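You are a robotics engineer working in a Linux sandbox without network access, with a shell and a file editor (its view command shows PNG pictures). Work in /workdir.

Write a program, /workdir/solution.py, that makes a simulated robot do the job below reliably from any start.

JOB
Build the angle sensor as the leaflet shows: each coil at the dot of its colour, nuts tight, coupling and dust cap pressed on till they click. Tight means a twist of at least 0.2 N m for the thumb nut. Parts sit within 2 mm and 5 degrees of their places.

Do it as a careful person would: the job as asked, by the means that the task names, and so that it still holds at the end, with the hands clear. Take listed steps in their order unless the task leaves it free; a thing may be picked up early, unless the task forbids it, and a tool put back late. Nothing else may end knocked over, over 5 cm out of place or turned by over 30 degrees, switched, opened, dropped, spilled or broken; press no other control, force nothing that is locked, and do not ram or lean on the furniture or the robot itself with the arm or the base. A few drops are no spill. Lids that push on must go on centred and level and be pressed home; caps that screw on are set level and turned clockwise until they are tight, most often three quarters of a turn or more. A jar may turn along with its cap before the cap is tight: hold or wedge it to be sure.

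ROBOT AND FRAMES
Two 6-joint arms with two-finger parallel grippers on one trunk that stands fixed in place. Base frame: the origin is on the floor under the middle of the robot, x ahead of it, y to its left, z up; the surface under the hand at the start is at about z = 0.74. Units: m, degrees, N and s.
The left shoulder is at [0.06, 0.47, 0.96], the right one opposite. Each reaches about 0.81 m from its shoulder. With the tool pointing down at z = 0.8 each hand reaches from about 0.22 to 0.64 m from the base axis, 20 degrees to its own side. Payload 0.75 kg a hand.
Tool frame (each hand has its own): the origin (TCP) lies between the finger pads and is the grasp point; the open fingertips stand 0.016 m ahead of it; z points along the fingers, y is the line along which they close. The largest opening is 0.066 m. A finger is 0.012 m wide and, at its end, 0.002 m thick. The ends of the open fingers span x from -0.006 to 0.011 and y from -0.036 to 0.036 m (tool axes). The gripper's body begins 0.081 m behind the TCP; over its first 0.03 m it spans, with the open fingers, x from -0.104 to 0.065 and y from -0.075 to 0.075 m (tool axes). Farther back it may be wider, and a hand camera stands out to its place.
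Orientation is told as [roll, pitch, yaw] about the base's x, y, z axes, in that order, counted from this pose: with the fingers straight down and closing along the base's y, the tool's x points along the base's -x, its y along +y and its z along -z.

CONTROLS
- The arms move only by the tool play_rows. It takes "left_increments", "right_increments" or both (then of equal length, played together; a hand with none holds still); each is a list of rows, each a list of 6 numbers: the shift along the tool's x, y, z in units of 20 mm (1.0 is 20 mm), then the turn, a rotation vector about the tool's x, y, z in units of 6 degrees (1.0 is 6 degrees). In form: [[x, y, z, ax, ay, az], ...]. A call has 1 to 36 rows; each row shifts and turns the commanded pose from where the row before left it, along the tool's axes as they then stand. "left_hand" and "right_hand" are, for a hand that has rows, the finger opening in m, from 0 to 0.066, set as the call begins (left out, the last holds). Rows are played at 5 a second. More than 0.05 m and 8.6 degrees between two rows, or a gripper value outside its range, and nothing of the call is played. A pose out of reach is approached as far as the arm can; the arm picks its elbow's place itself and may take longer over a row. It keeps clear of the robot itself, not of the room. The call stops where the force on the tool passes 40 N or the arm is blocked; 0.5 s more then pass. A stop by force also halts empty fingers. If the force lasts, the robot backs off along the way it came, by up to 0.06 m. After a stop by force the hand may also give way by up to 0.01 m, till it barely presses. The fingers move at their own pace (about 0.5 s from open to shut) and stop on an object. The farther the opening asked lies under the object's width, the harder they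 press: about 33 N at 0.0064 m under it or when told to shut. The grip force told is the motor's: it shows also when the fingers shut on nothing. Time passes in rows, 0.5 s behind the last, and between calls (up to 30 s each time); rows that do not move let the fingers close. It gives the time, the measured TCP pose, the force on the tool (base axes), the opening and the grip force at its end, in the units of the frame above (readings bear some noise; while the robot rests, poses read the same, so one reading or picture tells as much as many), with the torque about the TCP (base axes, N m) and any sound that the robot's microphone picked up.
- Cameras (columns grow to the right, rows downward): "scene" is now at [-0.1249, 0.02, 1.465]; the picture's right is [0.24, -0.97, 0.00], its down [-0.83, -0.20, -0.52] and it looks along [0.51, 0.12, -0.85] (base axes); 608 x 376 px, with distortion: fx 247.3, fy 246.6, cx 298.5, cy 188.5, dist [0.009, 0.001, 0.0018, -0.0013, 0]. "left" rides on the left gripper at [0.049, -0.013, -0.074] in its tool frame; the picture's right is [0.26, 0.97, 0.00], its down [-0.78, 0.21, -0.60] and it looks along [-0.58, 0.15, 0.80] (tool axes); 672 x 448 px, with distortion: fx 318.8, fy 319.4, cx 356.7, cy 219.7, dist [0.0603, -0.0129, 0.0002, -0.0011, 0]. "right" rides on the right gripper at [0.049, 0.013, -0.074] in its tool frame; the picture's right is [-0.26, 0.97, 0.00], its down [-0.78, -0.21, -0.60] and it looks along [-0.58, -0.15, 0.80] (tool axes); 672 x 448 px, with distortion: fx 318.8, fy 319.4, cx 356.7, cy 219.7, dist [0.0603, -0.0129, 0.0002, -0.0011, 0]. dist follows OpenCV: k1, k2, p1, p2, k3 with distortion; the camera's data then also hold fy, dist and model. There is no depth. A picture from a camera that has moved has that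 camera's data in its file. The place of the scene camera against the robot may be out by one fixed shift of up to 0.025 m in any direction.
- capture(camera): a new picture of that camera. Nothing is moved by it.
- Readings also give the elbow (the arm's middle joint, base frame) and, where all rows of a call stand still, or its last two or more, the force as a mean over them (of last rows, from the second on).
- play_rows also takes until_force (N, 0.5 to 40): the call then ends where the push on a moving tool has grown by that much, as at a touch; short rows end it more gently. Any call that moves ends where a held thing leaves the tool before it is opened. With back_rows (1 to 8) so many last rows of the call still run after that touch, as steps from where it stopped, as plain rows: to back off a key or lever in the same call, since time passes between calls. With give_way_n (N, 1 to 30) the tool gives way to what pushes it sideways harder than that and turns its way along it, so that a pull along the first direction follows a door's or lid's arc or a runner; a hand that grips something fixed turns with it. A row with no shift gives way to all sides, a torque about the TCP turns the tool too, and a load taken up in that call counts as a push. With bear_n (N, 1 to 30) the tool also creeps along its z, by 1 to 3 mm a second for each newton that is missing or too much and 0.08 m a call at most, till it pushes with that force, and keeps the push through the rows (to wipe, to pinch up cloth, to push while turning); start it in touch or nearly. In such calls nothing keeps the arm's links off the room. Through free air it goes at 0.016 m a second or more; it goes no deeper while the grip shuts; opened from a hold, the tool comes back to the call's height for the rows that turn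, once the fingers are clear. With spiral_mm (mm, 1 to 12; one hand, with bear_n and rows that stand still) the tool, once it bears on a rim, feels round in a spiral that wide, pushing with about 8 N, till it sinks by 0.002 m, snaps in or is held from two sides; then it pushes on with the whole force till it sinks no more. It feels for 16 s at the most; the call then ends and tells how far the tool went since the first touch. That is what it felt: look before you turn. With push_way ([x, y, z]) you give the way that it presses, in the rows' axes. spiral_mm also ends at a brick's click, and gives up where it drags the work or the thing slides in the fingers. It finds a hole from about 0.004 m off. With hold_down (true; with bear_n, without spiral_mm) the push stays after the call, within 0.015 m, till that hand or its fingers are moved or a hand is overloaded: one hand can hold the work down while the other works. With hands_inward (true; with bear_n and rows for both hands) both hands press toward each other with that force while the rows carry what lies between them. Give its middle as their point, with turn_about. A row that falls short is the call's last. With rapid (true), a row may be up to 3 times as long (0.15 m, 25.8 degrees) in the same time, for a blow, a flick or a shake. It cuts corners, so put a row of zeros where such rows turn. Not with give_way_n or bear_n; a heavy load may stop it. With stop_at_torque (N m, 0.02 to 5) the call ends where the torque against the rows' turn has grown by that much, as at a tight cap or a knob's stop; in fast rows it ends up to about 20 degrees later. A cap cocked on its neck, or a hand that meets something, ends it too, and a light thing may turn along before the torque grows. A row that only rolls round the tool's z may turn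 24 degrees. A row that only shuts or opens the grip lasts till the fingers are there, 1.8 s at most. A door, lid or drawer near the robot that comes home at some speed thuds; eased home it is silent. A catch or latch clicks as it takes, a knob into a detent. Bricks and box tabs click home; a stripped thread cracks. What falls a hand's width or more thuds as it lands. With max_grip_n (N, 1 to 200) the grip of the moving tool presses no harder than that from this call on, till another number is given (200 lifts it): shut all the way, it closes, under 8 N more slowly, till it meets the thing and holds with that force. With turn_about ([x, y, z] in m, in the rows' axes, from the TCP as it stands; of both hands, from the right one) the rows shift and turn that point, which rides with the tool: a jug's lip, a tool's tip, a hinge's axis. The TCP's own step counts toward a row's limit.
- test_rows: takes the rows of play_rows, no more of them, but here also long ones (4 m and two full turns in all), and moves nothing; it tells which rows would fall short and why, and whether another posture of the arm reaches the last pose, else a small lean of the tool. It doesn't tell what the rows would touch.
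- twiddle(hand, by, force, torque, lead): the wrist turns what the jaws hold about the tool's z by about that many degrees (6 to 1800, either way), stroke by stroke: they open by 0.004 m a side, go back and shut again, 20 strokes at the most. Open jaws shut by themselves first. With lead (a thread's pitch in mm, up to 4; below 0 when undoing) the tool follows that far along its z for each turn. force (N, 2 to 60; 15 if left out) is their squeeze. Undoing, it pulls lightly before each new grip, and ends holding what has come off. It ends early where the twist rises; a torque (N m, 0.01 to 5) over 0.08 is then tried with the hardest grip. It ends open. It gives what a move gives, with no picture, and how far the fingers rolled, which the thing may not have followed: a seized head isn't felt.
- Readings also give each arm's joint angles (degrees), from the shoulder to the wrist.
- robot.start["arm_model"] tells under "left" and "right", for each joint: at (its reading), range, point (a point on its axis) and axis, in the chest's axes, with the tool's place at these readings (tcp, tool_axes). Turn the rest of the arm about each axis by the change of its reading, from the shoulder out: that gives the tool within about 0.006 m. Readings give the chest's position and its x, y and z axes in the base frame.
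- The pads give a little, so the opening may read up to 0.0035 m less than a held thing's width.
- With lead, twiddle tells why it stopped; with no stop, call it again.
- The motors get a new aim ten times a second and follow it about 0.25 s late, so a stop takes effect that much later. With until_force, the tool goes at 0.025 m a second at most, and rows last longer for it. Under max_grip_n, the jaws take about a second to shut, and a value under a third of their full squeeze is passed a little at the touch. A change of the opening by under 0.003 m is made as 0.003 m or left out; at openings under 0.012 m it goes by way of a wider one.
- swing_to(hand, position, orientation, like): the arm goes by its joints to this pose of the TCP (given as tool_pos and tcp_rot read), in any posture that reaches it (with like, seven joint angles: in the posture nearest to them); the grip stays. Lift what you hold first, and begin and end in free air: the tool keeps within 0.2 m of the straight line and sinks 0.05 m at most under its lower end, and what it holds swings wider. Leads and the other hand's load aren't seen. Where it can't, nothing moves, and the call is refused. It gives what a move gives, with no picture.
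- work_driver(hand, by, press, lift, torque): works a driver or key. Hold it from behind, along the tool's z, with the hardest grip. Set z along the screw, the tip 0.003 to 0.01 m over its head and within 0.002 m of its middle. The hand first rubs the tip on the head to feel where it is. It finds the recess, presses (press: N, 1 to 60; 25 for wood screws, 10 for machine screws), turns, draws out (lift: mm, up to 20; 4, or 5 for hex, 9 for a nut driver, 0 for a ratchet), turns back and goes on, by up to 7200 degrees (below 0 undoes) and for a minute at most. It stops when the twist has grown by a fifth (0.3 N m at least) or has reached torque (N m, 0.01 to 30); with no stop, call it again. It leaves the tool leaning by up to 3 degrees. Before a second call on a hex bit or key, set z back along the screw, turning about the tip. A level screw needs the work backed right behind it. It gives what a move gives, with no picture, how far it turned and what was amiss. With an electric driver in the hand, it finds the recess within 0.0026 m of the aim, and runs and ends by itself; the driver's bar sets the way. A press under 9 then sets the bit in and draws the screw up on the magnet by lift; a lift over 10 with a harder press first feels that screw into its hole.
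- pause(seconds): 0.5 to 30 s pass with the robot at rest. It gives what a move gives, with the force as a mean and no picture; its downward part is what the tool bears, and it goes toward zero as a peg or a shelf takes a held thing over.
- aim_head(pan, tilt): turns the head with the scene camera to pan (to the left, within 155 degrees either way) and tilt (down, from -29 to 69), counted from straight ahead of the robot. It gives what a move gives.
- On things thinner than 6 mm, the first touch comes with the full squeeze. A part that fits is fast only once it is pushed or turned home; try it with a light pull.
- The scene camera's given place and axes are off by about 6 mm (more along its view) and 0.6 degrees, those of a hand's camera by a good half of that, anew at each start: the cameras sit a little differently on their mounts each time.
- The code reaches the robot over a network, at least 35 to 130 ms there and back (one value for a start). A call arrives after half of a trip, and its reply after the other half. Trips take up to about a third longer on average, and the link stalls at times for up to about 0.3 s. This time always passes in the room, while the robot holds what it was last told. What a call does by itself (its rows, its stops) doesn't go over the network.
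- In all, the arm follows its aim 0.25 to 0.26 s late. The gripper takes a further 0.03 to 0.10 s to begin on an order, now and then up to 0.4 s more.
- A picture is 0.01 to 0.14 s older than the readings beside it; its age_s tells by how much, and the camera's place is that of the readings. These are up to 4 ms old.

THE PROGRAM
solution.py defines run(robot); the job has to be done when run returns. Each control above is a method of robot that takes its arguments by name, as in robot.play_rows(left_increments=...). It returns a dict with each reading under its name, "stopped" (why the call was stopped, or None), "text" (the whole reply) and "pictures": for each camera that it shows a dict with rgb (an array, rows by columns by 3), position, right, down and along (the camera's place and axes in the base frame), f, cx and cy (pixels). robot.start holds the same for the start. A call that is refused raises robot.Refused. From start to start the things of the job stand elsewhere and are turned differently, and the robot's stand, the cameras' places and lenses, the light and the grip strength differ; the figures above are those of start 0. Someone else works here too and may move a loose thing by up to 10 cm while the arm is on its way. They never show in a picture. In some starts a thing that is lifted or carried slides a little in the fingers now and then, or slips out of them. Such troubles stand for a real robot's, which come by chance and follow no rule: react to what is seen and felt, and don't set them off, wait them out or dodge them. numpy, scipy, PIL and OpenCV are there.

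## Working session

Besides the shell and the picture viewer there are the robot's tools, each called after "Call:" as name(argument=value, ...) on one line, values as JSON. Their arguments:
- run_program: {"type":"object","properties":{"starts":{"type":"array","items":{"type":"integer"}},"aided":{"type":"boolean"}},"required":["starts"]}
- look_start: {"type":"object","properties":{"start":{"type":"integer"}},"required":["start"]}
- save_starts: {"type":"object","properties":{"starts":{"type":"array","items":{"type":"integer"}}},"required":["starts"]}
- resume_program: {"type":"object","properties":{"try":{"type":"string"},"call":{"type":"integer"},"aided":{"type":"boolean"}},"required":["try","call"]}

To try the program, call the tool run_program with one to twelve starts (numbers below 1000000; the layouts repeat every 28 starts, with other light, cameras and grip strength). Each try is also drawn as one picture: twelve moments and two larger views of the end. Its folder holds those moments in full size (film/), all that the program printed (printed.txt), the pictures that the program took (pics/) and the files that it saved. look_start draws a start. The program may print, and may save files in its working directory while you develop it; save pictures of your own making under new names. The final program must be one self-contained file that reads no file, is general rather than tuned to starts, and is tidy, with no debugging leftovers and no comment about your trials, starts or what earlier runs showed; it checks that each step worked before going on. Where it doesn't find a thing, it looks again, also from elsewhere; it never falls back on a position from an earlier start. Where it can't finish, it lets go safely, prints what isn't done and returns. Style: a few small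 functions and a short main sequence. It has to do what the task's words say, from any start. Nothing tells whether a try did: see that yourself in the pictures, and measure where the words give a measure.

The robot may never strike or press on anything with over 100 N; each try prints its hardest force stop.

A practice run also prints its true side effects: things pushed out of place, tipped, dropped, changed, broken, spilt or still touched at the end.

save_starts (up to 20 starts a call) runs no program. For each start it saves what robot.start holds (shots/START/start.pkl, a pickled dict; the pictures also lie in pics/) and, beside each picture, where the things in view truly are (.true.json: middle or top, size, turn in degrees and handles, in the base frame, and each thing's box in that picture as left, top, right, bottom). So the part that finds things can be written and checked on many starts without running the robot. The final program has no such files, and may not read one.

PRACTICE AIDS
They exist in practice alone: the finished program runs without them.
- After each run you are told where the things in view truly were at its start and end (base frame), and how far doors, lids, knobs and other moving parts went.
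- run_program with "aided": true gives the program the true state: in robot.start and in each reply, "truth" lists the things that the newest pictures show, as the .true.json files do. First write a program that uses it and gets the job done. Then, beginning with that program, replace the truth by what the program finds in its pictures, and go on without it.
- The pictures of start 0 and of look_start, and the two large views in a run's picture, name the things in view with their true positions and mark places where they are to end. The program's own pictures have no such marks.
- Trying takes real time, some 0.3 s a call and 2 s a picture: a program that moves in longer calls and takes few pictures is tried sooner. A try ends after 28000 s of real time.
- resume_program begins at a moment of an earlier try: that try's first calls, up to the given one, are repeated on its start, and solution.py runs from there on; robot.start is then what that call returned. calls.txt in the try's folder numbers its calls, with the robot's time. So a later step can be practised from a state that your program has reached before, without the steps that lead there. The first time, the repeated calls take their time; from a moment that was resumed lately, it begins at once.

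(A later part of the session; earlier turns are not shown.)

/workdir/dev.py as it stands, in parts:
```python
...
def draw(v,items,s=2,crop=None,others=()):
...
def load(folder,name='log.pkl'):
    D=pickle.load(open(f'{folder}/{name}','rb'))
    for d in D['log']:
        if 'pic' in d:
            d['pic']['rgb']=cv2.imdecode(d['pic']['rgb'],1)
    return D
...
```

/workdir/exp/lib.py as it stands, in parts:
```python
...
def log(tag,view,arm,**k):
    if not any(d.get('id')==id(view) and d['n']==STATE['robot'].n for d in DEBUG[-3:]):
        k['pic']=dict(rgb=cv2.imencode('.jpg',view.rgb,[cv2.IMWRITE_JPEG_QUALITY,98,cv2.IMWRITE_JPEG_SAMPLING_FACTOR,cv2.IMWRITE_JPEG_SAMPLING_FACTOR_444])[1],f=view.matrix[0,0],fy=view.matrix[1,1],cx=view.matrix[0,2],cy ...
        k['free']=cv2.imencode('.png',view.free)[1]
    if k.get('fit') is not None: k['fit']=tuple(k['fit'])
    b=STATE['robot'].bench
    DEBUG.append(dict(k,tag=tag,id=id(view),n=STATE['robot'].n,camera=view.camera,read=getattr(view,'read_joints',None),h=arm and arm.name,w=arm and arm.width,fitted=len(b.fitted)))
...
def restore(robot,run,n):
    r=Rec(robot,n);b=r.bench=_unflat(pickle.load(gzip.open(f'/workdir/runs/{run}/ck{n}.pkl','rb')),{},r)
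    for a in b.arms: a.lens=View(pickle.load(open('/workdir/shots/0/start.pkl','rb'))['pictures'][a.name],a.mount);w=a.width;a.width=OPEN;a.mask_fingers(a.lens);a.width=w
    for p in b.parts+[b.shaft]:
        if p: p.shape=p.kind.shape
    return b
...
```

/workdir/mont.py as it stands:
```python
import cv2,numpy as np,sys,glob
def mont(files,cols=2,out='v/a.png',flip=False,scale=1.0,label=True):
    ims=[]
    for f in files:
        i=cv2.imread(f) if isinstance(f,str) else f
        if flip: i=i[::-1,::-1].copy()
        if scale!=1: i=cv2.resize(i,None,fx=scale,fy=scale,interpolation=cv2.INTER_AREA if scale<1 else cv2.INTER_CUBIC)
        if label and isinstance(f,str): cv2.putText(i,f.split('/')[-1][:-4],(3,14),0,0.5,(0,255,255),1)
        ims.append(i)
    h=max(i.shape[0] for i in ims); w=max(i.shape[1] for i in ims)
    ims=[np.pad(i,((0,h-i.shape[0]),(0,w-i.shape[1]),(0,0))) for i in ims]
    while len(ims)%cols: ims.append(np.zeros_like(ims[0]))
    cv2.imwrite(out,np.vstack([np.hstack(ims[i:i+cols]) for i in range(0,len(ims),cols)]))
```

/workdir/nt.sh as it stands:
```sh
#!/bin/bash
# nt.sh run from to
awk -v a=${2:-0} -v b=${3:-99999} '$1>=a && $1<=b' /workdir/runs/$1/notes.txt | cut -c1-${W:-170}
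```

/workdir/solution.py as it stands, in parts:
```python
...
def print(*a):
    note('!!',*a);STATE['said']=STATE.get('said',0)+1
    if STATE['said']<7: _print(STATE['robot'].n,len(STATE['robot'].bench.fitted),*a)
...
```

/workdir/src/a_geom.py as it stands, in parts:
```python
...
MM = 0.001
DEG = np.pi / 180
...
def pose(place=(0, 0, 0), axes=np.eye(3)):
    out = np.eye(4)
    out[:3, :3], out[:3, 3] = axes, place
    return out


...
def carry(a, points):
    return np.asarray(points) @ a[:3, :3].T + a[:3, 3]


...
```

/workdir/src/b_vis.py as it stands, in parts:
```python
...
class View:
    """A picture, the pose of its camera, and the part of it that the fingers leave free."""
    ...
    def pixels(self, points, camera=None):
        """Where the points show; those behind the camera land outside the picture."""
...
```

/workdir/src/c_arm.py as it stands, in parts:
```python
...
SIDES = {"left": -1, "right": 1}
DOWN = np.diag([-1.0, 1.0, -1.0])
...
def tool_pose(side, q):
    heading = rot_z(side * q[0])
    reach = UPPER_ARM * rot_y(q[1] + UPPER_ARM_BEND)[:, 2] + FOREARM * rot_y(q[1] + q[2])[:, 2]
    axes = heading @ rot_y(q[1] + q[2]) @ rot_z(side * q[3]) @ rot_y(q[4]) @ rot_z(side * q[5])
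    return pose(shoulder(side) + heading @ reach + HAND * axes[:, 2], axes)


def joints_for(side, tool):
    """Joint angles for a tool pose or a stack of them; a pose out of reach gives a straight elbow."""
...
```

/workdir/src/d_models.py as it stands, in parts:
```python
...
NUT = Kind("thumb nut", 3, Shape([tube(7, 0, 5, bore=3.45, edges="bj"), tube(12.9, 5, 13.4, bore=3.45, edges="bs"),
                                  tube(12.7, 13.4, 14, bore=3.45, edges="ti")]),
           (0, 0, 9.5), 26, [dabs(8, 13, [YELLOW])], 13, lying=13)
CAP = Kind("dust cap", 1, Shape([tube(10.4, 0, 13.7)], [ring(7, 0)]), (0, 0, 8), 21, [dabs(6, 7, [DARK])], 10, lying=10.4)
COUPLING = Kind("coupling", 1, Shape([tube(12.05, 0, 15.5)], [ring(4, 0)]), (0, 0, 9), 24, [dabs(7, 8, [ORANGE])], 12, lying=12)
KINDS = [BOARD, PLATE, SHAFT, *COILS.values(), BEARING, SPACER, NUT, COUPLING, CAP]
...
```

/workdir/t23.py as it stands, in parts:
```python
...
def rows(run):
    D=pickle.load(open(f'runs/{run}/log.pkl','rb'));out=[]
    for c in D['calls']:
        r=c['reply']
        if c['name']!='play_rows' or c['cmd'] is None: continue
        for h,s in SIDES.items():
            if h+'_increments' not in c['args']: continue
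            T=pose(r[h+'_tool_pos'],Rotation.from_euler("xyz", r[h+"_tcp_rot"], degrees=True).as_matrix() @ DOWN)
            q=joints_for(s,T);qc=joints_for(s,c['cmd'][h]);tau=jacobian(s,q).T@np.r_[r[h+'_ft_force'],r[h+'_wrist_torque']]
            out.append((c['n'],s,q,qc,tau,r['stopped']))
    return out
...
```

```bash
cd /workdir; ls -l --time-style=full-iso runs/048_start0 | cut -c24-; ls -l --time-style=full-iso runs/036_start0 runs/047_start22 | cut -c24-; ls -l --time-style=full-iso solution.py; nproc; uptime
```

```text
t   23010 1970-01-01 00:00:00.000000000 +0000 calls.txt
t  110476 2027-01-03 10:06:42.158351813 +0000 ck1046.pkl
t  112017 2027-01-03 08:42:18.098579234 +0000 ck467.pkl
t  110128 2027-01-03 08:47:09.038566168 +0000 ck507.pkl
t  111731 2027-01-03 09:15:18.898490279 +0000 ck689.pkl
t  111469 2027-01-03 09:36:36.994432881 +0000 ck813.pkl
t  110818 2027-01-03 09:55:55.918380835 +0000 ck976.pkl
t  110771 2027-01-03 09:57:32.890376480 +0000 ck999.pkl
t    4096 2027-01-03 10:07:26.294349831 +0000 film
t 1626275 1970-01-01 00:00:00.000000000 +0000 film.png
t 9648565 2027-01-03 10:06:46.770351606 +0000 log.pkl
t   13563 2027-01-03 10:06:42.134351814 +0000 notes.txt
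t    4096 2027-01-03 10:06:41.933313124 +0000 pics
t      17 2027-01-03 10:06:46.774351606 +0000 printed.txt
t  102878 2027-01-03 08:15:36.459735752 +0000 solution.py


t    17241 1970-01-01 00:00:00.000000000 +0000 calls.txt
t   104071 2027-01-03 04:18:40.157329743 +0000 ck121.pkl
t   106708 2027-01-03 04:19:24.369331856 +0000 ck144.pkl
t   108030 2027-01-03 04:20:08.861333983 +0000 ck165.pkl
t   110495 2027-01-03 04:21:11.045336956 +0000 ck197.pkl
t   111418 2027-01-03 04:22:07.813339670 +0000 ck223.pkl
t   112527 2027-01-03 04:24:10.673345543 +0000 ck281.pkl
t   111473 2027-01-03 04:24:53.137347573 +0000 ck303.pkl
t   111427 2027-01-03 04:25:25.241349108 +0000 ck324.pkl
t   112124 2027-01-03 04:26:22.573351849 +0000 ck350.pkl
t   112509 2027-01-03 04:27:19.109354552 +0000 ck374.pkl
t   112278 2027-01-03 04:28:12.513357105 +0000 ck398.pkl
t   112336 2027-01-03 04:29:22.621360456 +0000 ck432.pkl
t   111967 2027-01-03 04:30:21.557363274 +0000 ck467.pkl
t   110062 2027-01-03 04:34:25.425374932 +0000 ck515.pkl
t   108679 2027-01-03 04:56:09.581437279 +0000 ck796.pkl
t   100854 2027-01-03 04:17:41.681326947 +0000 ck88.pkl
t  1603013 1970-01-01 00:00:00.000000000 +0000 film.png
t 26658544 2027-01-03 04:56:15.125437544 +0000 log.pkl
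t    16431 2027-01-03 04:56:09.573437279 +0000 notes.txt
t      374 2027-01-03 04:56:15.129437544 +0000 printed.txt
t   100539 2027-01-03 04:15:08.390746387 +0000 solution.py



t    4204 1970-01-01 00:00:00.000000000 +0000 calls.txt
t    4096 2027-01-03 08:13:17.150657418 +0000 film
t 1299284 1970-01-01 00:00:00.000000000 +0000 film.png
t  745927 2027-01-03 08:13:07.194657865 +0000 log.pkl
t    4096 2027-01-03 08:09:55.434526999 +0000 pics
t     723 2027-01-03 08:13:07.174657866 +0000 printed.txt
t  101846 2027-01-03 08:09:55.120295115 +0000 solution.py
-rw-r--r-- 1 agent agent 102878 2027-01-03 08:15:10.194918409 +0000 solution.py
2
 10:08:02 up  4:03,  0 users,  load average: 0.03, 0.01, 0.00
```

```bash
cd /workdir && for d in runs/03[2-6]_*; do echo $d $(stat -c %y $d/solution.py | cut -c12-19) $(stat -c %y $d/printed.txt 2>/dev/null| cut -c12-19) $(tail -1 $d/calls.txt 2>/dev/null | cut -c1-40); done; free -m; cat /sys/fs/cgroup/memory.max 2>/dev/null; sed -n 1,200p runs/048_start0/calls.txt | tail -5; df -h /workdir | tail -1
```

```text
runs/032_start0 01:41:32 01:46:12 391 580.3 s capture
runs/033_start0 01:58:06 02:07:05 466 672.5 s capture
runs/034_start0 02:50:10 02:58:08 509 757.5 s capture
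runs/035_start29 03:16:03 03:31:46 89 198.4 s play_rows
runs/035_start30 03:16:06 03:31:51 94 202.4 s play_rows
runs/035_start32 03:16:30 03:16:30
runs/035_start37 03:16:05 03:31:52 91 194.5 s play_rows
runs/035_start38 03:16:30 03:16:31
runs/035_start41 03:15:44 03:17:18
runs/035_start42 03:16:07 03:31:49 92 187.3 s play_rows
runs/035_start45 03:15:41 03:17:12 90 153.7 s capture
runs/035_start47 03:16:27 03:16:28
runs/035_start51 03:15:45 03:31:15 88 185.1 s play_rows
runs/035_start54 03:15:44 03:31:23 91 187.5 s play_rows
runs/035_start55 03:16:30 03:32:03 92 186.8 s play_rows
runs/036_start0 04:15:08 04:56:15 797 1336.0 s play_rows
runs/036_start22 04:15:08 05:23:33 1173 1920.0 s play_rows
runs/036_start6 04:15:08 05:05:22 1275 2213.8 s play_rows
               total        used        free      shared  buff/cache   available
Mem:            3984         332        3697          13         158        3652
Swap:              0           0           0
196 330.3 s play_rows
197 330.3 s capture
198 334.3 s play_rows
199 334.4 s capture
200 336.0 s play_rows
/dev/vda        252G  3.5G   78G   5% /
```

```bash
cd /workdir && cat > t49.py <<'EOF'
import pickle,sys,os,glob,re,numpy as np
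d='runs/'+sys.argv[1]
T={}
for l in open(d+'/calls.txt'):
    m=re.match(r'\s*(\d+)\D.*?([\d.]+) s',l)
    if m: T[int(m[1])]=float(m[2])
ck=sorted((int(re.findall(r'ck(\d+)',f)[0]),os.path.getmtime(f)) for f in glob.glob(d+'/ck*.pkl'))
names={int(l.split()[0]):' '.join(l.split()[2:5]) for l in open(d+'/notes.txt') if '=====' in l}
ck=[(0,os.path.getmtime(d+'/solution.py'))]+ck;T[0]=0
for (a,ta),(b,tb) in zip(ck,ck[1:]): print('%-16s calls %3d sim %4.0f real %5.0f ratio %.1f'%(names.get(a,'start'),b-a,T[b]-T[a],tb-ta,(tb-ta)/(T[b]-T[a])))
EOF
python t49.py 036_start0; python t49.py 048_start0
```

```text
start            calls  88 sim  142 real   153 ratio 1.1
0 bearing t      calls  33 sim   58 real    58 ratio 1.0
1 blue coil      calls  23 sim   42 real    44 ratio 1.0
2 yellow coil    calls  21 sim   33 real    44 ratio 1.3
3 red coil       calls  32 sim   55 real    62 ratio 1.1
4 red coil       calls  26 sim   40 real    57 ratio 1.4
5 yellow coil    calls  58 sim   98 real   123 ratio 1.2
6 blue coil      calls  22 sim   33 real    42 ratio 1.3
7 magnet shaft   calls  21 sim   26 real    32 ratio 1.2
8 spacer t       calls  26 sim   43 real    57 ratio 1.3
9 spacer t       calls  24 sim   40 real    57 ratio 1.4
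10 spacer t      calls  24 sim   35 real    53 ratio 1.5
11 circuit board calls  34 sim   46 real    70 ratio 1.5
12 end plate     calls  35 sim   52 real    59 ratio 1.1
13 bearing t     calls  48 sim   76 real   244 ratio 3.2
14 thumb nut     calls 281 sim  511 real  1304 ratio 2.6
start            calls 467 sim  744 real  1602 ratio 2.2
13 bearing t     calls  40 sim   51 real   291 ratio 5.7
14 thumb nut     calls 182 sim  294 real  1690 ratio 5.7
15 thumb nut     calls 124 sim  246 real  1278 ratio 5.2
16 thumb nut     calls 163 sim  282 real  1159 ratio 4.1
17 dust cap      calls  23 sim   32 real    97 ratio 3.1
18 coupling t    calls  47 sim   80 real   549 ratio 6.8
```

```bash
cd /workdir && cat > t50.py <<'EOF'
from dev import *
exec(open('exp/lib.py').read());print=_print
class R: start=None;Refused=None
for n in sys.argv[2:]:
    b=restore(R,sys.argv[1],int(n));print(n,[(p.kind.name,(p.middle/MM).round().tolist()) for p in b.parts if p.kind in (NUT,CAP,COUPLING)])
EOF
python t50.py 036_start0 88 197 223 281 467; ./nt.sh 036_start0 223 281 | cut -c1-120; sed -n 530,545p runs/048_start0/calls.txt
```

```text
88 [('coupling', [231.0, -124.0, 749.0]), ('dust cap', [287.0, -145.0, 747.0]), ('thumb nut', [272.0, 82.0, 747.0]), ('thumb nut', [239.0, 6.0, 747.0]), ('thumb nut', [246.0, -42.0, 747.0])]
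197 [('coupling', [231.0, -124.0, 749.0]), ('dust cap', [287.0, -145.0, 747.0]), ('thumb nut', [272.0, 82.0, 747.0]), ('thumb nut', [246.0, -42.0, 747.0])]
223 [('coupling', [231.0, -124.0, 749.0]), ('dust cap', [287.0, -145.0, 747.0]), ('thumb nut', [272.0, 82.0, 747.0]), ('thumb nut', [246.0, -42.0, 747.0])]
281 [('coupling', [231.0, -124.0, 749.0]), ('dust cap', [287.0, -145.0, 747.0]), ('thumb nut', [272.0, 82.0, 747.0]), ('thumb nut', [246.0, -42.0, 747.0])]
467 [('coupling', [231.0, -124.0, 749.0]), ('dust cap', [287.0, -145.0, 747.0]), ('thumb nut', [272.0, 82.0, 747.0]), ('thumb nut', [246.0, -42.0, 747.0])]
223 sensor 0.74 425 [0.7,0.6,0.1,0.0,-0.0,0.0]
223 SEATED? 0.63 118 [0.2,-0.0,-0.1,0.1,-0.1,0.0] free 0.68 119 [0.2,-0.1,-0.7,1.3,1.1,-123.8] true None None
223 ===== 5 yellow coil t 371 cpu 43
223 route yellow coil 1 left 0.02 0.0 0.01 0.015190462
225 loose 0.77 0 [-0.1,0.4,-0.4,0.8,0.4,-0.1]
230 !! Trying again: something is in the way of the fingers
232 route yellow coil 1 left 0.02 0.0 0.01 0.015190462
234 loose 0.79 0 [-0.0,-0.2,0.3,-0.2,0.1,0.0]
239 gripped 22.9 [-0.1,0.2,-0.3]
241 held 0.67 104 [0.2,-0.2,-0.6,-0.7,-0.9,-0.0]
244 held 0.73 103 [-0.2,0.2,0.5,-0.0,-0.3,0.0]
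244 sensor 0.69 741 [0.3,-0.2,-0.0,0.0,-0.0,-0.0]
248  peck 0 [1.5,0.7] -0.0 dz -0.7
249  peck 1 [0.7,0.4] 0.0 dz -1.5
250  peck 2 [0.4,0.2] 0.0 dz -1.9
251  peck 3 [0.4,0.3] 0.0 dz -2.5
252  peck 4 [0.0,0.2] 0.0 dz -2.6
253 lower [-0.0,0.2,8.6]
254 lower [0.4,-0.1,1.9]
255 lower [-0.1,0.2,0.8]
256 held 0.71 104 [0.0,-0.1,0.2,0.2,0.4,0.0]
256 sensor 0.58 588 [-0.2,0.1,0.0,-0.1,0.0,-0.1]
261 sensor 0.71 957 [-0.0,0.1,-0.2,-0.0,-0.1,-0.1]
261 SEATED? 0.71 105 [-0.1,-0.2,-0.2,-0.0,0.2,-0.0] free 0.8 105 [-0.5,0.4,-1.8,0.1,1.3,0.0] true None None
261 !! The yellow coil is not in its seat yet.
261 route yellow coil 1 left 0.21 0.0 0.03 0.17378633
263 loose 0.73 0 [-0.1,-0.6,0.7,0.2,0.1,0.1]
266 gripped 23.1 [-0.3,-0.7,-0.5]
268 held 0.73 107 [0.9,0.4,-0.5,-1.9,-0.4,-0.0]
271 held 0.74 107 [0.1,-0.2,-0.5,0.4,-0.2,0.0]
271 sensor 0.68 741 [0.1,0.2,-0.3,-0.0,-0.1,-0.1]
273  peck 0 [0.3,0.0] -0.0 dz -6.1
274 lower [-0.2,-0.3,5.5]
275 lower [0.4,-0.6,0.5]
276 held 0.71 84 [0.1,0.0,0.2,0.2,0.5,0.0]
276 sensor 0.56 603 [0.1,0.1,-0.2,-0.0,-0.0,-0.1]
281 sensor 0.71 920 [-0.0,0.1,-0.2,-0.0,-0.0,-0.1]
281 SEATED? 0.78 105 [-0.0,-0.0,-0.3,0.2,0.1,-0.0] free 0.85 105 [-0.4,0.4,-1.3,0.6,1.3,0.0] true None None
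281 ===== 6 blue coil t 469 cpu 51
281 route blue coil 1 left 0.06 5.0 0.01 0.04710881
530 838.3 s play_rows
531 842.9 s play_rows
532 843.7 s play_rows
533 844.4 s play_rows
534 845.4 s play_rows
535 848.8 s play_rows
536 849.9 s play_rows
537 854.3 s play_rows
538 855.0 s play_rows
539 855.8 s play_rows
540 856.5 s play_rows
541 857.3 s play_rows
542 858.1 s play_rows
543 859.0 s play_rows
544 862.4 s play_rows
545 863.4 s play_rows
```

Call:
resume_program(try="036_start22", call=522, aided=true)

```text
start 22: the program ran to its end; ended at 1011 s after 82 calls; force stops 0; side effects: none; picture: runs/049_start22/film.png
truly, at the start (base frame, m): coil middle [0.383, 0.386, 0.759], turned -83.0 degrees; coil middle [0.434, 0.533, 0.753], turned -75.0 degrees; coil middle [0.34, 0.288, 0.759], turned -90.0 degrees; coil middle [0.435, 0.309, 0.756], turned -74.0 degrees; coil middle [0.384, 0.322, 0.759], turned 27.0 degrees; coil middle [0.407, 0.458, 0.752], turned 174.0 degrees; ball bearing middle [0.631, 0.461, 0.745], turned -32.0 degrees; ball bearing middle [0.458, -0.291, 0.745], turned -98.0 degrees; magnet shaft middle [0.51, 0.27, 0.779], turned 10.0 degrees; spacer middle [0.345, 0.188, 0.759], turned 93.0 degrees; spacer middle [0.597, 0.118, 0.759], turned -95.0 degrees; spacer middle [0.48, -0.077, 0.759], turned -56.0 degrees; round circuit board middle [0.367, -0.236, 0.764], turned 4.0 degrees; end plate middle [0.646, -0.191, 0.751], turned -170.0 degrees; thumb nut middle [0.396, 0.247, 0.747], turned -71.0 degrees; thumb nut middle [0.298, 0.073, 0.747], turned 122.0 degrees
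truly, at the end (base frame, m): ball bearing middle [0.47, 0.1, 0.821], turned -163.0 degrees; spacer middle [0.44, 0.048, 0.779], turned -97.0 degrees; round circuit board middle [0.47, 0.1, 0.811], turned -90.0 degrees; end plate middle [0.47, 0.1, 0.811], turned -90.0 degrees; thumb nut middle [0.53, 0.1, 0.818], turned -179.0 degrees; thumb nut middle [0.298, 0.073, 0.747], turned 122.0 degrees; thumb nut middle [0.342, -0.017, 0.747], turned 156.0 degrees; shaft coupling middle [0.292, 0.018, 0.748], turned -57.0 degrees; dust cap middle [0.531, -0.032, 0.747], turned -71.0 degrees
fitted 15 cpu 7 rss [201, 129]
```

```bash
cd /workdir; python t49.py 049_start22; ./nt.sh 049_start22 | cut -c1-120
```

```text
start            calls 522 sim  860 real  1742 ratio 2.0
14 thumb nut     calls  81 sim  147 real   856 ratio 5.8
522 ===== 14 thumb nut t 0 cpu 1 rss [141,87]
522 route thumb nut 1 left 0.35 15.0 0.05 0.3042791
524 loose 0.72 0 [0.7,-0.9,-0.7,-4.7,-0.3,0.3]
527 gripped 24.4 [-0.5,-0.1,-1.4] q3 110.14
529 held 0.69 62 [-0.7,0.2,-0.6,-0.8,-0.1,0.4]
529 arc 140.0
532 held 0.72 61 [0.0,-0.2,-0.1,0.0,-0.1,-0.0]
532 sensor 0.13 166 [-0.2,-0.0,-0.8,-0.1,0.0,0.0]
537  peck 0 [0.2,-0.1] -0.0 dz 0.2
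538  stroke 140 [0.2,0.2,5.4] tq 0.06 (0.824,-90.0,0)
543   back [0.8,0.3,11.2] (0.824,-90.0,0)
547  stroke 280 [-0.3,0.5,1.9] tq 0.11 (0.823,130.0,0)
548   back [-0.2,-0.1,7.6] (0.823,129.0,0)
551  stroke 420 [-0.1,-0.8,-0.2] tq 0.07 (0.823,-10.0,0)
552   back [0.7,-0.0,3.6] (0.823,-10.0,0)
554  stroke 560 [0.0,-0.9,2.7] tq 0.07 (0.822,-150.0,0)
555   back [-0.8,0.9,2.5] (0.822,-150.0,0)
557  stroke 700 [0.4,0.3,2.6] tq 0.08 (0.822,69.0,0)
558   back [0.6,-0.4,1.3] (0.822,69.0,0)
560  stroke 840 [-0.0,-0.4,0.4] tq 0.04 (0.822,-70.0,0)
561   back [-0.6,1.0,1.0] (0.822,-71.0,0)
563  stroke 980 [0.1,-0.3,0.6] tq 0.07 (0.821,150.0,0)
564   back [-0.3,0.0,1.7] (0.821,150.0,0)
566  stroke 1120 [0.3,-0.1,2.6] tq 0.08 (0.821,10.0,0)
567   back [0.8,-0.4,3.2] (0.821,10.0,0)
571  stroke 1260 [0.4,0.8,-1.4] tq 0.06 (0.821,-128.0,0)
572   back [-0.1,-0.3,2.1] (0.821,-128.0,0)
575  stroke 1400 [0.0,-1.1,0.1] tq 0.03 (0.82,91.0,0)
576   back [-0.4,0.2,-0.8] (0.82,92.0,0)
578  stroke 1540 [0.5,0.1,-1.1] tq 0.06 (0.82,-49.0,0)
579   back [0.6,-0.2,0.9] (0.82,-49.0,0)
581  stroke 1680 [0.4,-0.1,0.2] tq 0.06 (0.819,173.0,0)
582   back [-0.5,-0.8,-1.2] (0.819,173.0,0)
584  stroke 1820 [0.6,1.1,-1.8] tq 0.03 (0.819,33.0,0)
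585   back [-0.7,0.5,-0.0] (0.819,33.0,0)
587  stroke 1944 [0.5,0.2,-0.6] tq 0.05 (0.819,-91.0,0)
588  stroke 1956 [0.6,0.3,-0.7] tq 0.13 (0.819,-103.0,0)
589  stroke 1960 [0.7,0.3,-0.7] tq 0.14 (0.819,-107.0,0)
590   back [-0.2,0.4,-2.2] (0.819,-107.0,0)
592  stroke 1972 [-0.0,0.2,-2.3] tq 0.05 (0.819,-117.0,0)
593  stroke 1984 [-0.2,0.3,-2.7] tq 0.05 (0.819,-128.0,0)
594  stroke 1996 [-0.3,0.3,-2.8] tq 0.07 (0.819,-139.0,0)
595  stroke 2008 [0.1,0.3,-3.1] tq 0.11 (0.818,-150.0,0)
596  stroke 2020 [0.5,-0.0,-2.7] tq 0.21 (0.818,-161.0,0)
597  stroke 2032 [0.4,-0.1,-2.8] tq 0.33 (0.818,-171.0,0)
598  stroke 2044 [0.5,-0.7,-2.9] tq 0.38 (0.818,-179.0,0)
603 sensor 0.73 56 [-0.8,0.6,-0.8,-0.0,-0.0,0.1]
603 SEATED? 0.59 94 [0.0,-0.1,0.2,-0.1,-0.2,0.0] free 0.67 93 [-0.3,0.1,1.1,-1.0,-0.8,0.0] true None None
```

```bash
cd /workdir && cat > t51.py <<'EOF'
from dev import *
L=pickle.load(open('runs/%s/log.pkl'%sys.argv[1],'rb'));h=sys.argv[2];sd=SIDES[h];pc=0
for c in L['calls']:
    r=c['reply']
    if int(sys.argv[3])<=c['n']<=int(sys.argv[4]) and h in c['arms']:
        a=c['arms'][h]
        axes = Rotation.from_euler("xyz", r[h+"_tcp_rot"], degrees=True).as_matrix() @ DOWN
        rd=pose(r[h+'_tool_pos'],axes);q=joints_for(sd,rd);qc=joints_for(sd,a['command'])
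        tip=carry(tool_pose(sd,q+L['arms'][h]['offsets']),[.004,0,.015])-L['base'][:3,3]
        print(c['n'],a['rows'],'tip',(tip/MM).round(1),'err',((rd[:3,3]-tool_pose(sd,a['goal'])[:3,3])/MM).round(1),'q-cmd',((q-qc)/DEG).round(1),'way',a['way'][[1,2]].round(1),'w',round(r[h+'_width']/MM,1),'F',np.round(r[h+'_ft_force']).astype(int),'dt',round(r['clock']-pc,1),{k[-4:]:v for k,v in c['args'].items()},r['stopped'] or '')
    pc=r.get('clock') or pc
EOF
python t51.py 049_start22 left 533 556
```

```text
533 1 tip [61.9 -2.2 72.3] err [ 1.  -2.5  5.6] q-cmd [ 0.1  1.8  0.4  0.1 -0.4 -0.1] way [-1.  1.] w 24.4 F [ 8 -8 -2] dt 1.2 {} 
534 1 tip [59.7  1.2 65. ] err [-1.   0.6 -1.6] q-cmd [ 0.2  0.7  1.1  0.2  0.1 -0.1] way [ 1. -1.] w 24.4 F [-10   9   0] dt 0.9 {} 
535 1 tip [62.4 -0.2 68.6] err [ 1.6 -0.6  1.9] q-cmd [ 0.1  2.3  0.8  0.2 -0.2  0.1] way [-1. -1.] w 24.4 F [ 8 -7 -3] dt 0.9 {} 
536 1 tip [60.   2.6 63.3] err [-0.7  2.1 -3.3] q-cmd [-0.3  0.2  1.7  0.2 -0.9  0.2] way [1.  0.9] w 24.4 F [0 0 0] dt 0.8 {} 
537 7 tip [60.9  0.5 61.8] err [ 1.3 -0.6  4.3] q-cmd [-0.2  0.4 -0.2  0.   0.3 -0.2] way [1. 1.] w 24.4 F [ 4 -3  7] dt 2.1 {} 
538 20 tip [59.8 -1.1 61.6] err [ 1.9 -1.7  6.9] q-cmd [ 0.2  0.2  0.4 -0.1  0.1  0.4] way [ 1. -1.] w 24.4 F [-13   8   3] dt 4.9 {} 
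539 3 tip [58.8 -0.9 62.5] err [-0.9  0.2 -5.1] q-cmd [ 0.2  2.9  1.1 -0.1 -0.2 -0.3] way [-1. -1.] w 24.4 F [ -4   1 -12] dt 1.2 {} 
540 2 tip [58.5 -0.7 63.5] err [-1.1  0.4 -5.1] q-cmd [ 0.2  3.2  0.5 -0.2  0.3 -0.2] way [-1. -1.] w 24.4 F [ -8   3 -12] dt 1.0 {} 
541 2 tip [58.6 -0.7 63.2] err [ 0.1 -0.  -0.3] q-cmd [ 0.   1.5  0.7 -0.2 -0.1 -0. ] way [-0.  0.] w 24.4 F [-5  3 -5] dt 1.1 {} 
542 1 tip [58.8 -0.6 63. ] err [ 0.2 -0.  -0.5] q-cmd [ 0.   1.4  0.8 -0.3 -0.2 -0.1] way [-0.  0.] w 34.3 F [-1  0  0] dt 1.8 {'hand': 0.034} 
543 12 tip [61.5  0.8 67.4] err [0.7 0.4 8.2] q-cmd [-0.1  1.8 -0.2  0.2  0.8 -0.1] way [-1.  1.] w 34.3 F [-7  6 -2] dt 3.1 {'apid': True, 'hand': 0.034} 
544 1 tip [60.2 -0.1 53.1] err [-0.4 -0.6 -6.1] q-cmd [-0.1  1.1  0.3  0.3 -0.4 -0.3] way [1. 1.] w 34.3 F [ 2 -1  2] dt 0.8 {} 
545 1 tip [60.   1.  57.4] err [-0.7  0.4 -1.8] q-cmd [0.2 2.7 0.4 0.1 0.2 0.3] way [-1.  0.] w 34.3 F [ 4 -4 -4] dt 0.9 {} 
546 1 tip [60.1  0.4 58.8] err [ 0.1 -0.5  1.4] q-cmd [ 0.1  2.2  0.9  0.2 -0.2  0.1] way [-1.  0.] w 24.8 F [ 5 -5  1] dt 1.0 {'hand': 0.0} 
547 9 tip [59.3 -0.8 58.1] err [-0.4  0.5 -1.1] q-cmd [ 0.2 -0.1  2.5 -0.4 -1.3  0.8] way [ 1. -1.] w 24.8 F [-12   8   0] dt 2.5 {'apid': True} 
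548 12 tip [60.4  0.4 63.8] err [-0.3  0.   5. ] q-cmd [-0.   1.7  0.6  0.2  0.1  0.2] way [-1.  1.] w 33.7 F [ 4 -4 -1] dt 3.0 {'apid': True, 'hand': 0.034} 
549 1 tip [61.4 -0.1 56.9] err [ 0.7 -0.5 -1.9] q-cmd [-0.1  0.7  1.   0.3 -0.5  0.1] way [ 1. -1.] w 33.7 F [-3  3  2] dt 0.9 {} 
550 1 tip [61.4  0.5 56.5] err [ 0.   0.5 -0.4] q-cmd [-0.1  0.7  1.   0.2 -0.3  0.2] way [ 1. -1.] w 24.8 F [-5  4  3] dt 1.0 {'hand': 0.0} 
551 9 tip [59.4 -2.1 56. ] err [-0.2 -0.8 -2.8] q-cmd [ 0.4  0.7  1.3 -0.6 -0.7  0.8] way [ 1. -1.] w 24.8 F [-12   7   1] dt 2.4 {'apid': True} 
552 12 tip [61.4  0.4 59.8] err [0.7 0.  1.4] q-cmd [-0.   2.5 -0.2  0.   0.3  0.2] way [-1.  1.] w 33.7 F [ 6 -5 -1] dt 3.1 {'apid': True, 'hand': 0.034} 
553 1 tip [61.5  0.5 59.5] err [ 0.   0.1 -0.3] q-cmd [ 0.   2.3  0.5 -0.1 -0.2  0.2] way [-1.  1.] w 24.4 F [ 13 -11   1] dt 1.0 {'hand': 0.0} 
554 9 tip [59.6 -2.2 58.9] err [-0.1 -0.9  0.4] q-cmd [ 0.3  0.2  1.5 -0.5 -0.7  0.8] way [ 1. -1.] w 24.4 F [-12   8   5] dt 2.5 {'apid': True} 
555 12 tip [59.9  1.3 58.7] err [-0.8  0.8  0.6] q-cmd [ 0.   2.2  0.6 -0.   0.1  0.3] way [-1.  1.] w 34.3 F [-4  4 -2] dt 3.0 {'apid': True, 'hand': 0.034} 
556 1 tip [59.5  0.4 59.9] err [-0.4 -0.9  1.2] q-cmd [0.1 2.2 0.3 0.  0.2 0.4] way [-1.  1.] w 24.8 F [-12  11   0] dt 1.1 {'hand': 0.0} 
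```

```bash
cd /workdir && sed -n 30,80p dev.py | grep -n "def " ; grep -n "def mkview" -A8 dev.py; grep -n "def load" -A4 dev.py; cat mont.py; cat > show.py <<'EOF'
# show.py RUN n[:tag] ... : logged pictures with fitted outlines
from dev import *
import re
exec(open('exp/lib.py').read());print=_print
class R: start=None;Refused=None
K={k.name:k for k in KINDS};ims=[];crop=None;s=2
for a in sys.argv[1:]:
    if a[0]=='c': crop=int(a[1:]);continue
    if a[0]=='s': s=float(a[1:]);continue
    if 'start' in a:
        run=a;L=pickle.load(open(f'runs/{run}/log.pkl','rb'));cks=sorted(int(re.findall(r'ck(\d+)',f)[0]) for f in glob.glob(f'runs/{run}/ck*.pkl'));continue
    n=int(a.rstrip('r'));D=[d for d in L['log'] if d['n']==n];d0=[d for d in D if 'pic' in d][0]
    p=dict(d0['pic']);p['rgb']=cv2.imdecode(p['rgb'],1);v=View(p,d0['camera']);v.free=cv2.imdecode(d0['free'],0)
    b=restore(R,run,max([c for c in cks if c<n] or cks[:1]));items=[]
    for d in D:
        if d.get('fit') is not None: items.append((b.sensor if d['tag'] in('sensor','base') else K[d['kind']].shape,d['fit'][0]))
    im=draw(v,[] if a[-1]=='r' else items,s)
    if crop and items:
        c=v.pixels(carry(items[-1][1],items[-1][0].middle))*s;im=cv2.getRectSubPix(im,(crop,crop),tuple(map(float,np.rint(c))))
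    cv2.putText(im,run[-2:]+':'+a,(5,20),0,.7,(0,0,255),2);ims.append(im)
w=max(1,min(len(ims),1400//ims[0].shape[1]));ims+=[0*ims[0]]*(-len(ims)%w)
cv2.imwrite('v/a.png',np.vstack([np.hstack(ims[k:k+w]) for k in range(0,len(ims),w)]))
EOF
python show.py s1 049_start22 532 603
```

```text
23:    def __init__(s,n): s.start=pickle.load(open(f'/workdir/shots/{n}/start.pkl','rb'))
24:def load(folder,name='log.pkl'):
30:def mkview(d,D=None):
35:def truth(n):
40:def remask(v,d,D):
42:def surveys(n,run='010'):
44:def crop_up(v,p,size_mm,out=260,im=None,s=1):
49:def bench_of(folder):
59:def mkview(d,D=None):
60-    v=View(d['pic'],d['camera']);v.free=cv2.imdecode(d['free'],0) if d['free'][1]==80 and d['free'][2]==78 else np.unpackbits(d['free'])[:v.free.size].reshape(v.free.shape)
61-    if D is not None and d.get('read') is not None:
62-        a=D['arms'][d['h']];v.camera=tool_pose(SIDES[d['h']],d['read']+a['offsets'])@a['mount']
63-    return v
64-def truth(n):
65-    import json;seen={}
66-    for f in glob.glob(f'/workdir/shots/{n%28}/pics/*.true.json'):
67-        for t in json.load(open(f))['things']: seen[(t['name'],tuple(t['centre']))]=t
53:def load(folder,name='log.pkl'):
54-    D=pickle.load(open(f'{folder}/{name}','rb'))
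55-    for d in D['log']:
56-        if 'pic' in d:
57-            d['pic']['rgb']=cv2.imdecode(d['pic']['rgb'],1)
import cv2,numpy as np,sys,glob
def mont(files,cols=2,out='v/a.png',flip=False,scale=1.0,label=True):
    ims=[]
    for f in files:
        i=cv2.imread(f) if isinstance(f,str) else f
        if flip: i=i[::-1,::-1].copy()
        if scale!=1: i=cv2.resize(i,None,fx=scale,fy=scale,interpolation=cv2.INTER_AREA if scale<1 else cv2.INTER_CUBIC)
        if label and isinstance(f,str): cv2.putText(i,f.split('/')[-1][:-4],(3,14),0,0.5,(0,255,255),1)
        ims.append(i)
    h=max(i.shape[0] for i in ims); w=max(i.shape[1] for i in ims)
    ims=[np.pad(i,((0,h-i.shape[0]),(0,w-i.shape[1]),(0,0))) for i in ims]
    while len(ims)%cols: ims.append(np.zeros_like(ims[0]))
    cv2.imwrite(out,np.vstack([np.hstack(ims[i:i+cols]) for i in range(0,len(ims),cols)]))
```

View /workdir/v/a.png

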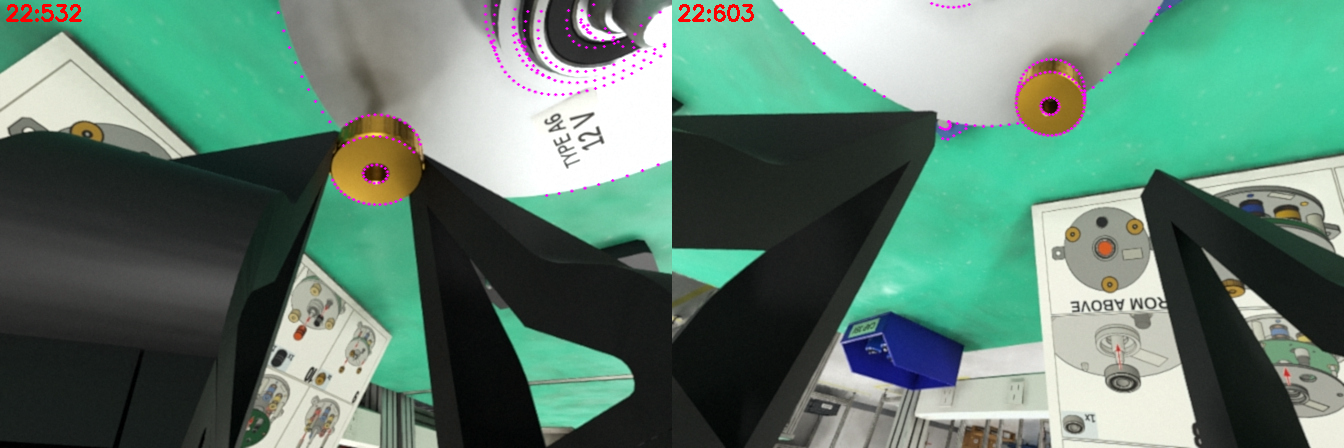

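```bash
cd /workdir && python t51.py 049_start22 left 526 533; python - <<'EOF'
import pickle
L=pickle.load(open('/workdir/runs/049_start22/log.pkl','rb'))
for c in L['calls']:
    if 529<=c['n']<=538: print(c['n'],c['reply'].get('left_joint angles'),[(t['name'],t['centre'],t['yaw'],t['tilt']) for t in c['reply'].get('truth') or [] if t['centre'][2]>.805 and t['name'] in('end plate','thumb nut')])
EOF
python show.py s2 049_start22 532
```

```text
526 5 tip [-72.7 146.6 -13.9] err [-0.2  0.2 -0.7] q-cmd [-0.1  0.4  0.2 -0.4 -0.1  0.7] way [1.  0.9] w 33.7 F [2 0 3] dt 1.7 {} 
527 1 tip [-72.9 146.2 -14.6] err [-0.3 -0.4 -0.7] q-cmd [-0.2  0.5  0.3  0.1 -0.2  0. ] way [1.  0.9] w 24.4 F [1 0 2] dt 1.0 {'hand': 0.0} 
528 6 tip [-74.1 147.1  35.6] err [-1.7  0.8 -1.3] q-cmd [ 0.1  1.6  1.1  0.5 -0.3 -1. ] way [-1. -1.] w 24.4 F [ 0  0 -5] dt 1.8 {} 
530 21 tip [61.9  1.2 95.5] err [ 1.   0.9 -1.6] q-cmd [-0.4  0.9  0.6  0.4  0.  -0.5] way [ 1. -1.] w 24.4 F [-11  11  -1] dt 5.2 {} 
531 5 tip [59.5  2.1 64.4] err [-1.3  1.7 -5.1] q-cmd [-0.2  1.3 -0.2  0.2  0.8 -0.1] way [1. 1.] w 24.4 F [-11  10  -1] dt 1.7 {} 
533 1 tip [61.9 -2.2 72.3] err [ 1.  -2.5  5.6] q-cmd [ 0.1  1.8  0.4  0.1 -0.4 -0.1] way [-1.  1.] w 24.4 F [ 8 -8 -2] dt 1.2 {} 
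529 None [('end plate', [0.469, 0.1, 0.811], -90.0, 0)]
530 [42.5, 58.7, 0.0, 31.3, -14.5, 87.6, 77.6] [('end plate', [0.469, 0.1, 0.811], -90.0, 0), ('thumb nut', [0.531, 0.101, 0.858], 50.0, 1)]
531 [42.6, 59.6, 0.0, 35.4, -14.8, 83.5, 79.2] [('end plate', [0.469, 0.1, 0.811], -90.0, 0), ('thumb nut', [0.529, 0.102, 0.827], 50.0, 2)]
532 None [('end plate', [0.469, 0.1, 0.811], -90.0, 0), ('thumb nut', [0.529, 0.102, 0.826], 50.0, 2)]
533 [42.7, 58.4, 0.0, 36.4, -14.6, 81.9, 79.3] [('end plate', [0.469, 0.1, 0.811], -90.0, 0), ('thumb nut', [0.532, 0.097, 0.834], 50.0, 1)]
534 [42.6, 59.0, 0.0, 36.6, -14.6, 82.5, 79.3] [('end plate', [0.469, 0.1, 0.811], -90.0, 0), ('thumb nut', [0.529, 0.101, 0.827], 50.0, 1)]
535 [42.5, 58.7, 0.0, 36.5, -14.6, 82.0, 79.3] [('end plate', [0.469, 0.1, 0.811], -90.0, 0), ('thumb nut', [0.532, 0.1, 0.831], 50.0, 1)]
536 [42.5, 58.6, 0.0, 37.6, -14.7, 81.7, 79.3] [('end plate', [0.469, 0.1, 0.811], -90.0, 0), ('thumb nut', [0.53, 0.102, 0.826], 50.0, 1)]
537 [42.6, 59.3, 0.0, 36.5, -14.6, 81.9, 79.4] [('end plate', [0.47, 0.1, 0.811], -90.0, 0), ('thumb nut', [0.53, 0.1, 0.824], 50.0, 0)]
538 [33.4, 59.9, 0.0, 35.5, 14.2, 82.5, -73.4] [('end plate', [0.47, 0.1, 0.811], -90.0, 0), ('thumb nut', [0.53, 0.1, 0.824], -90.0, 0)]
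```

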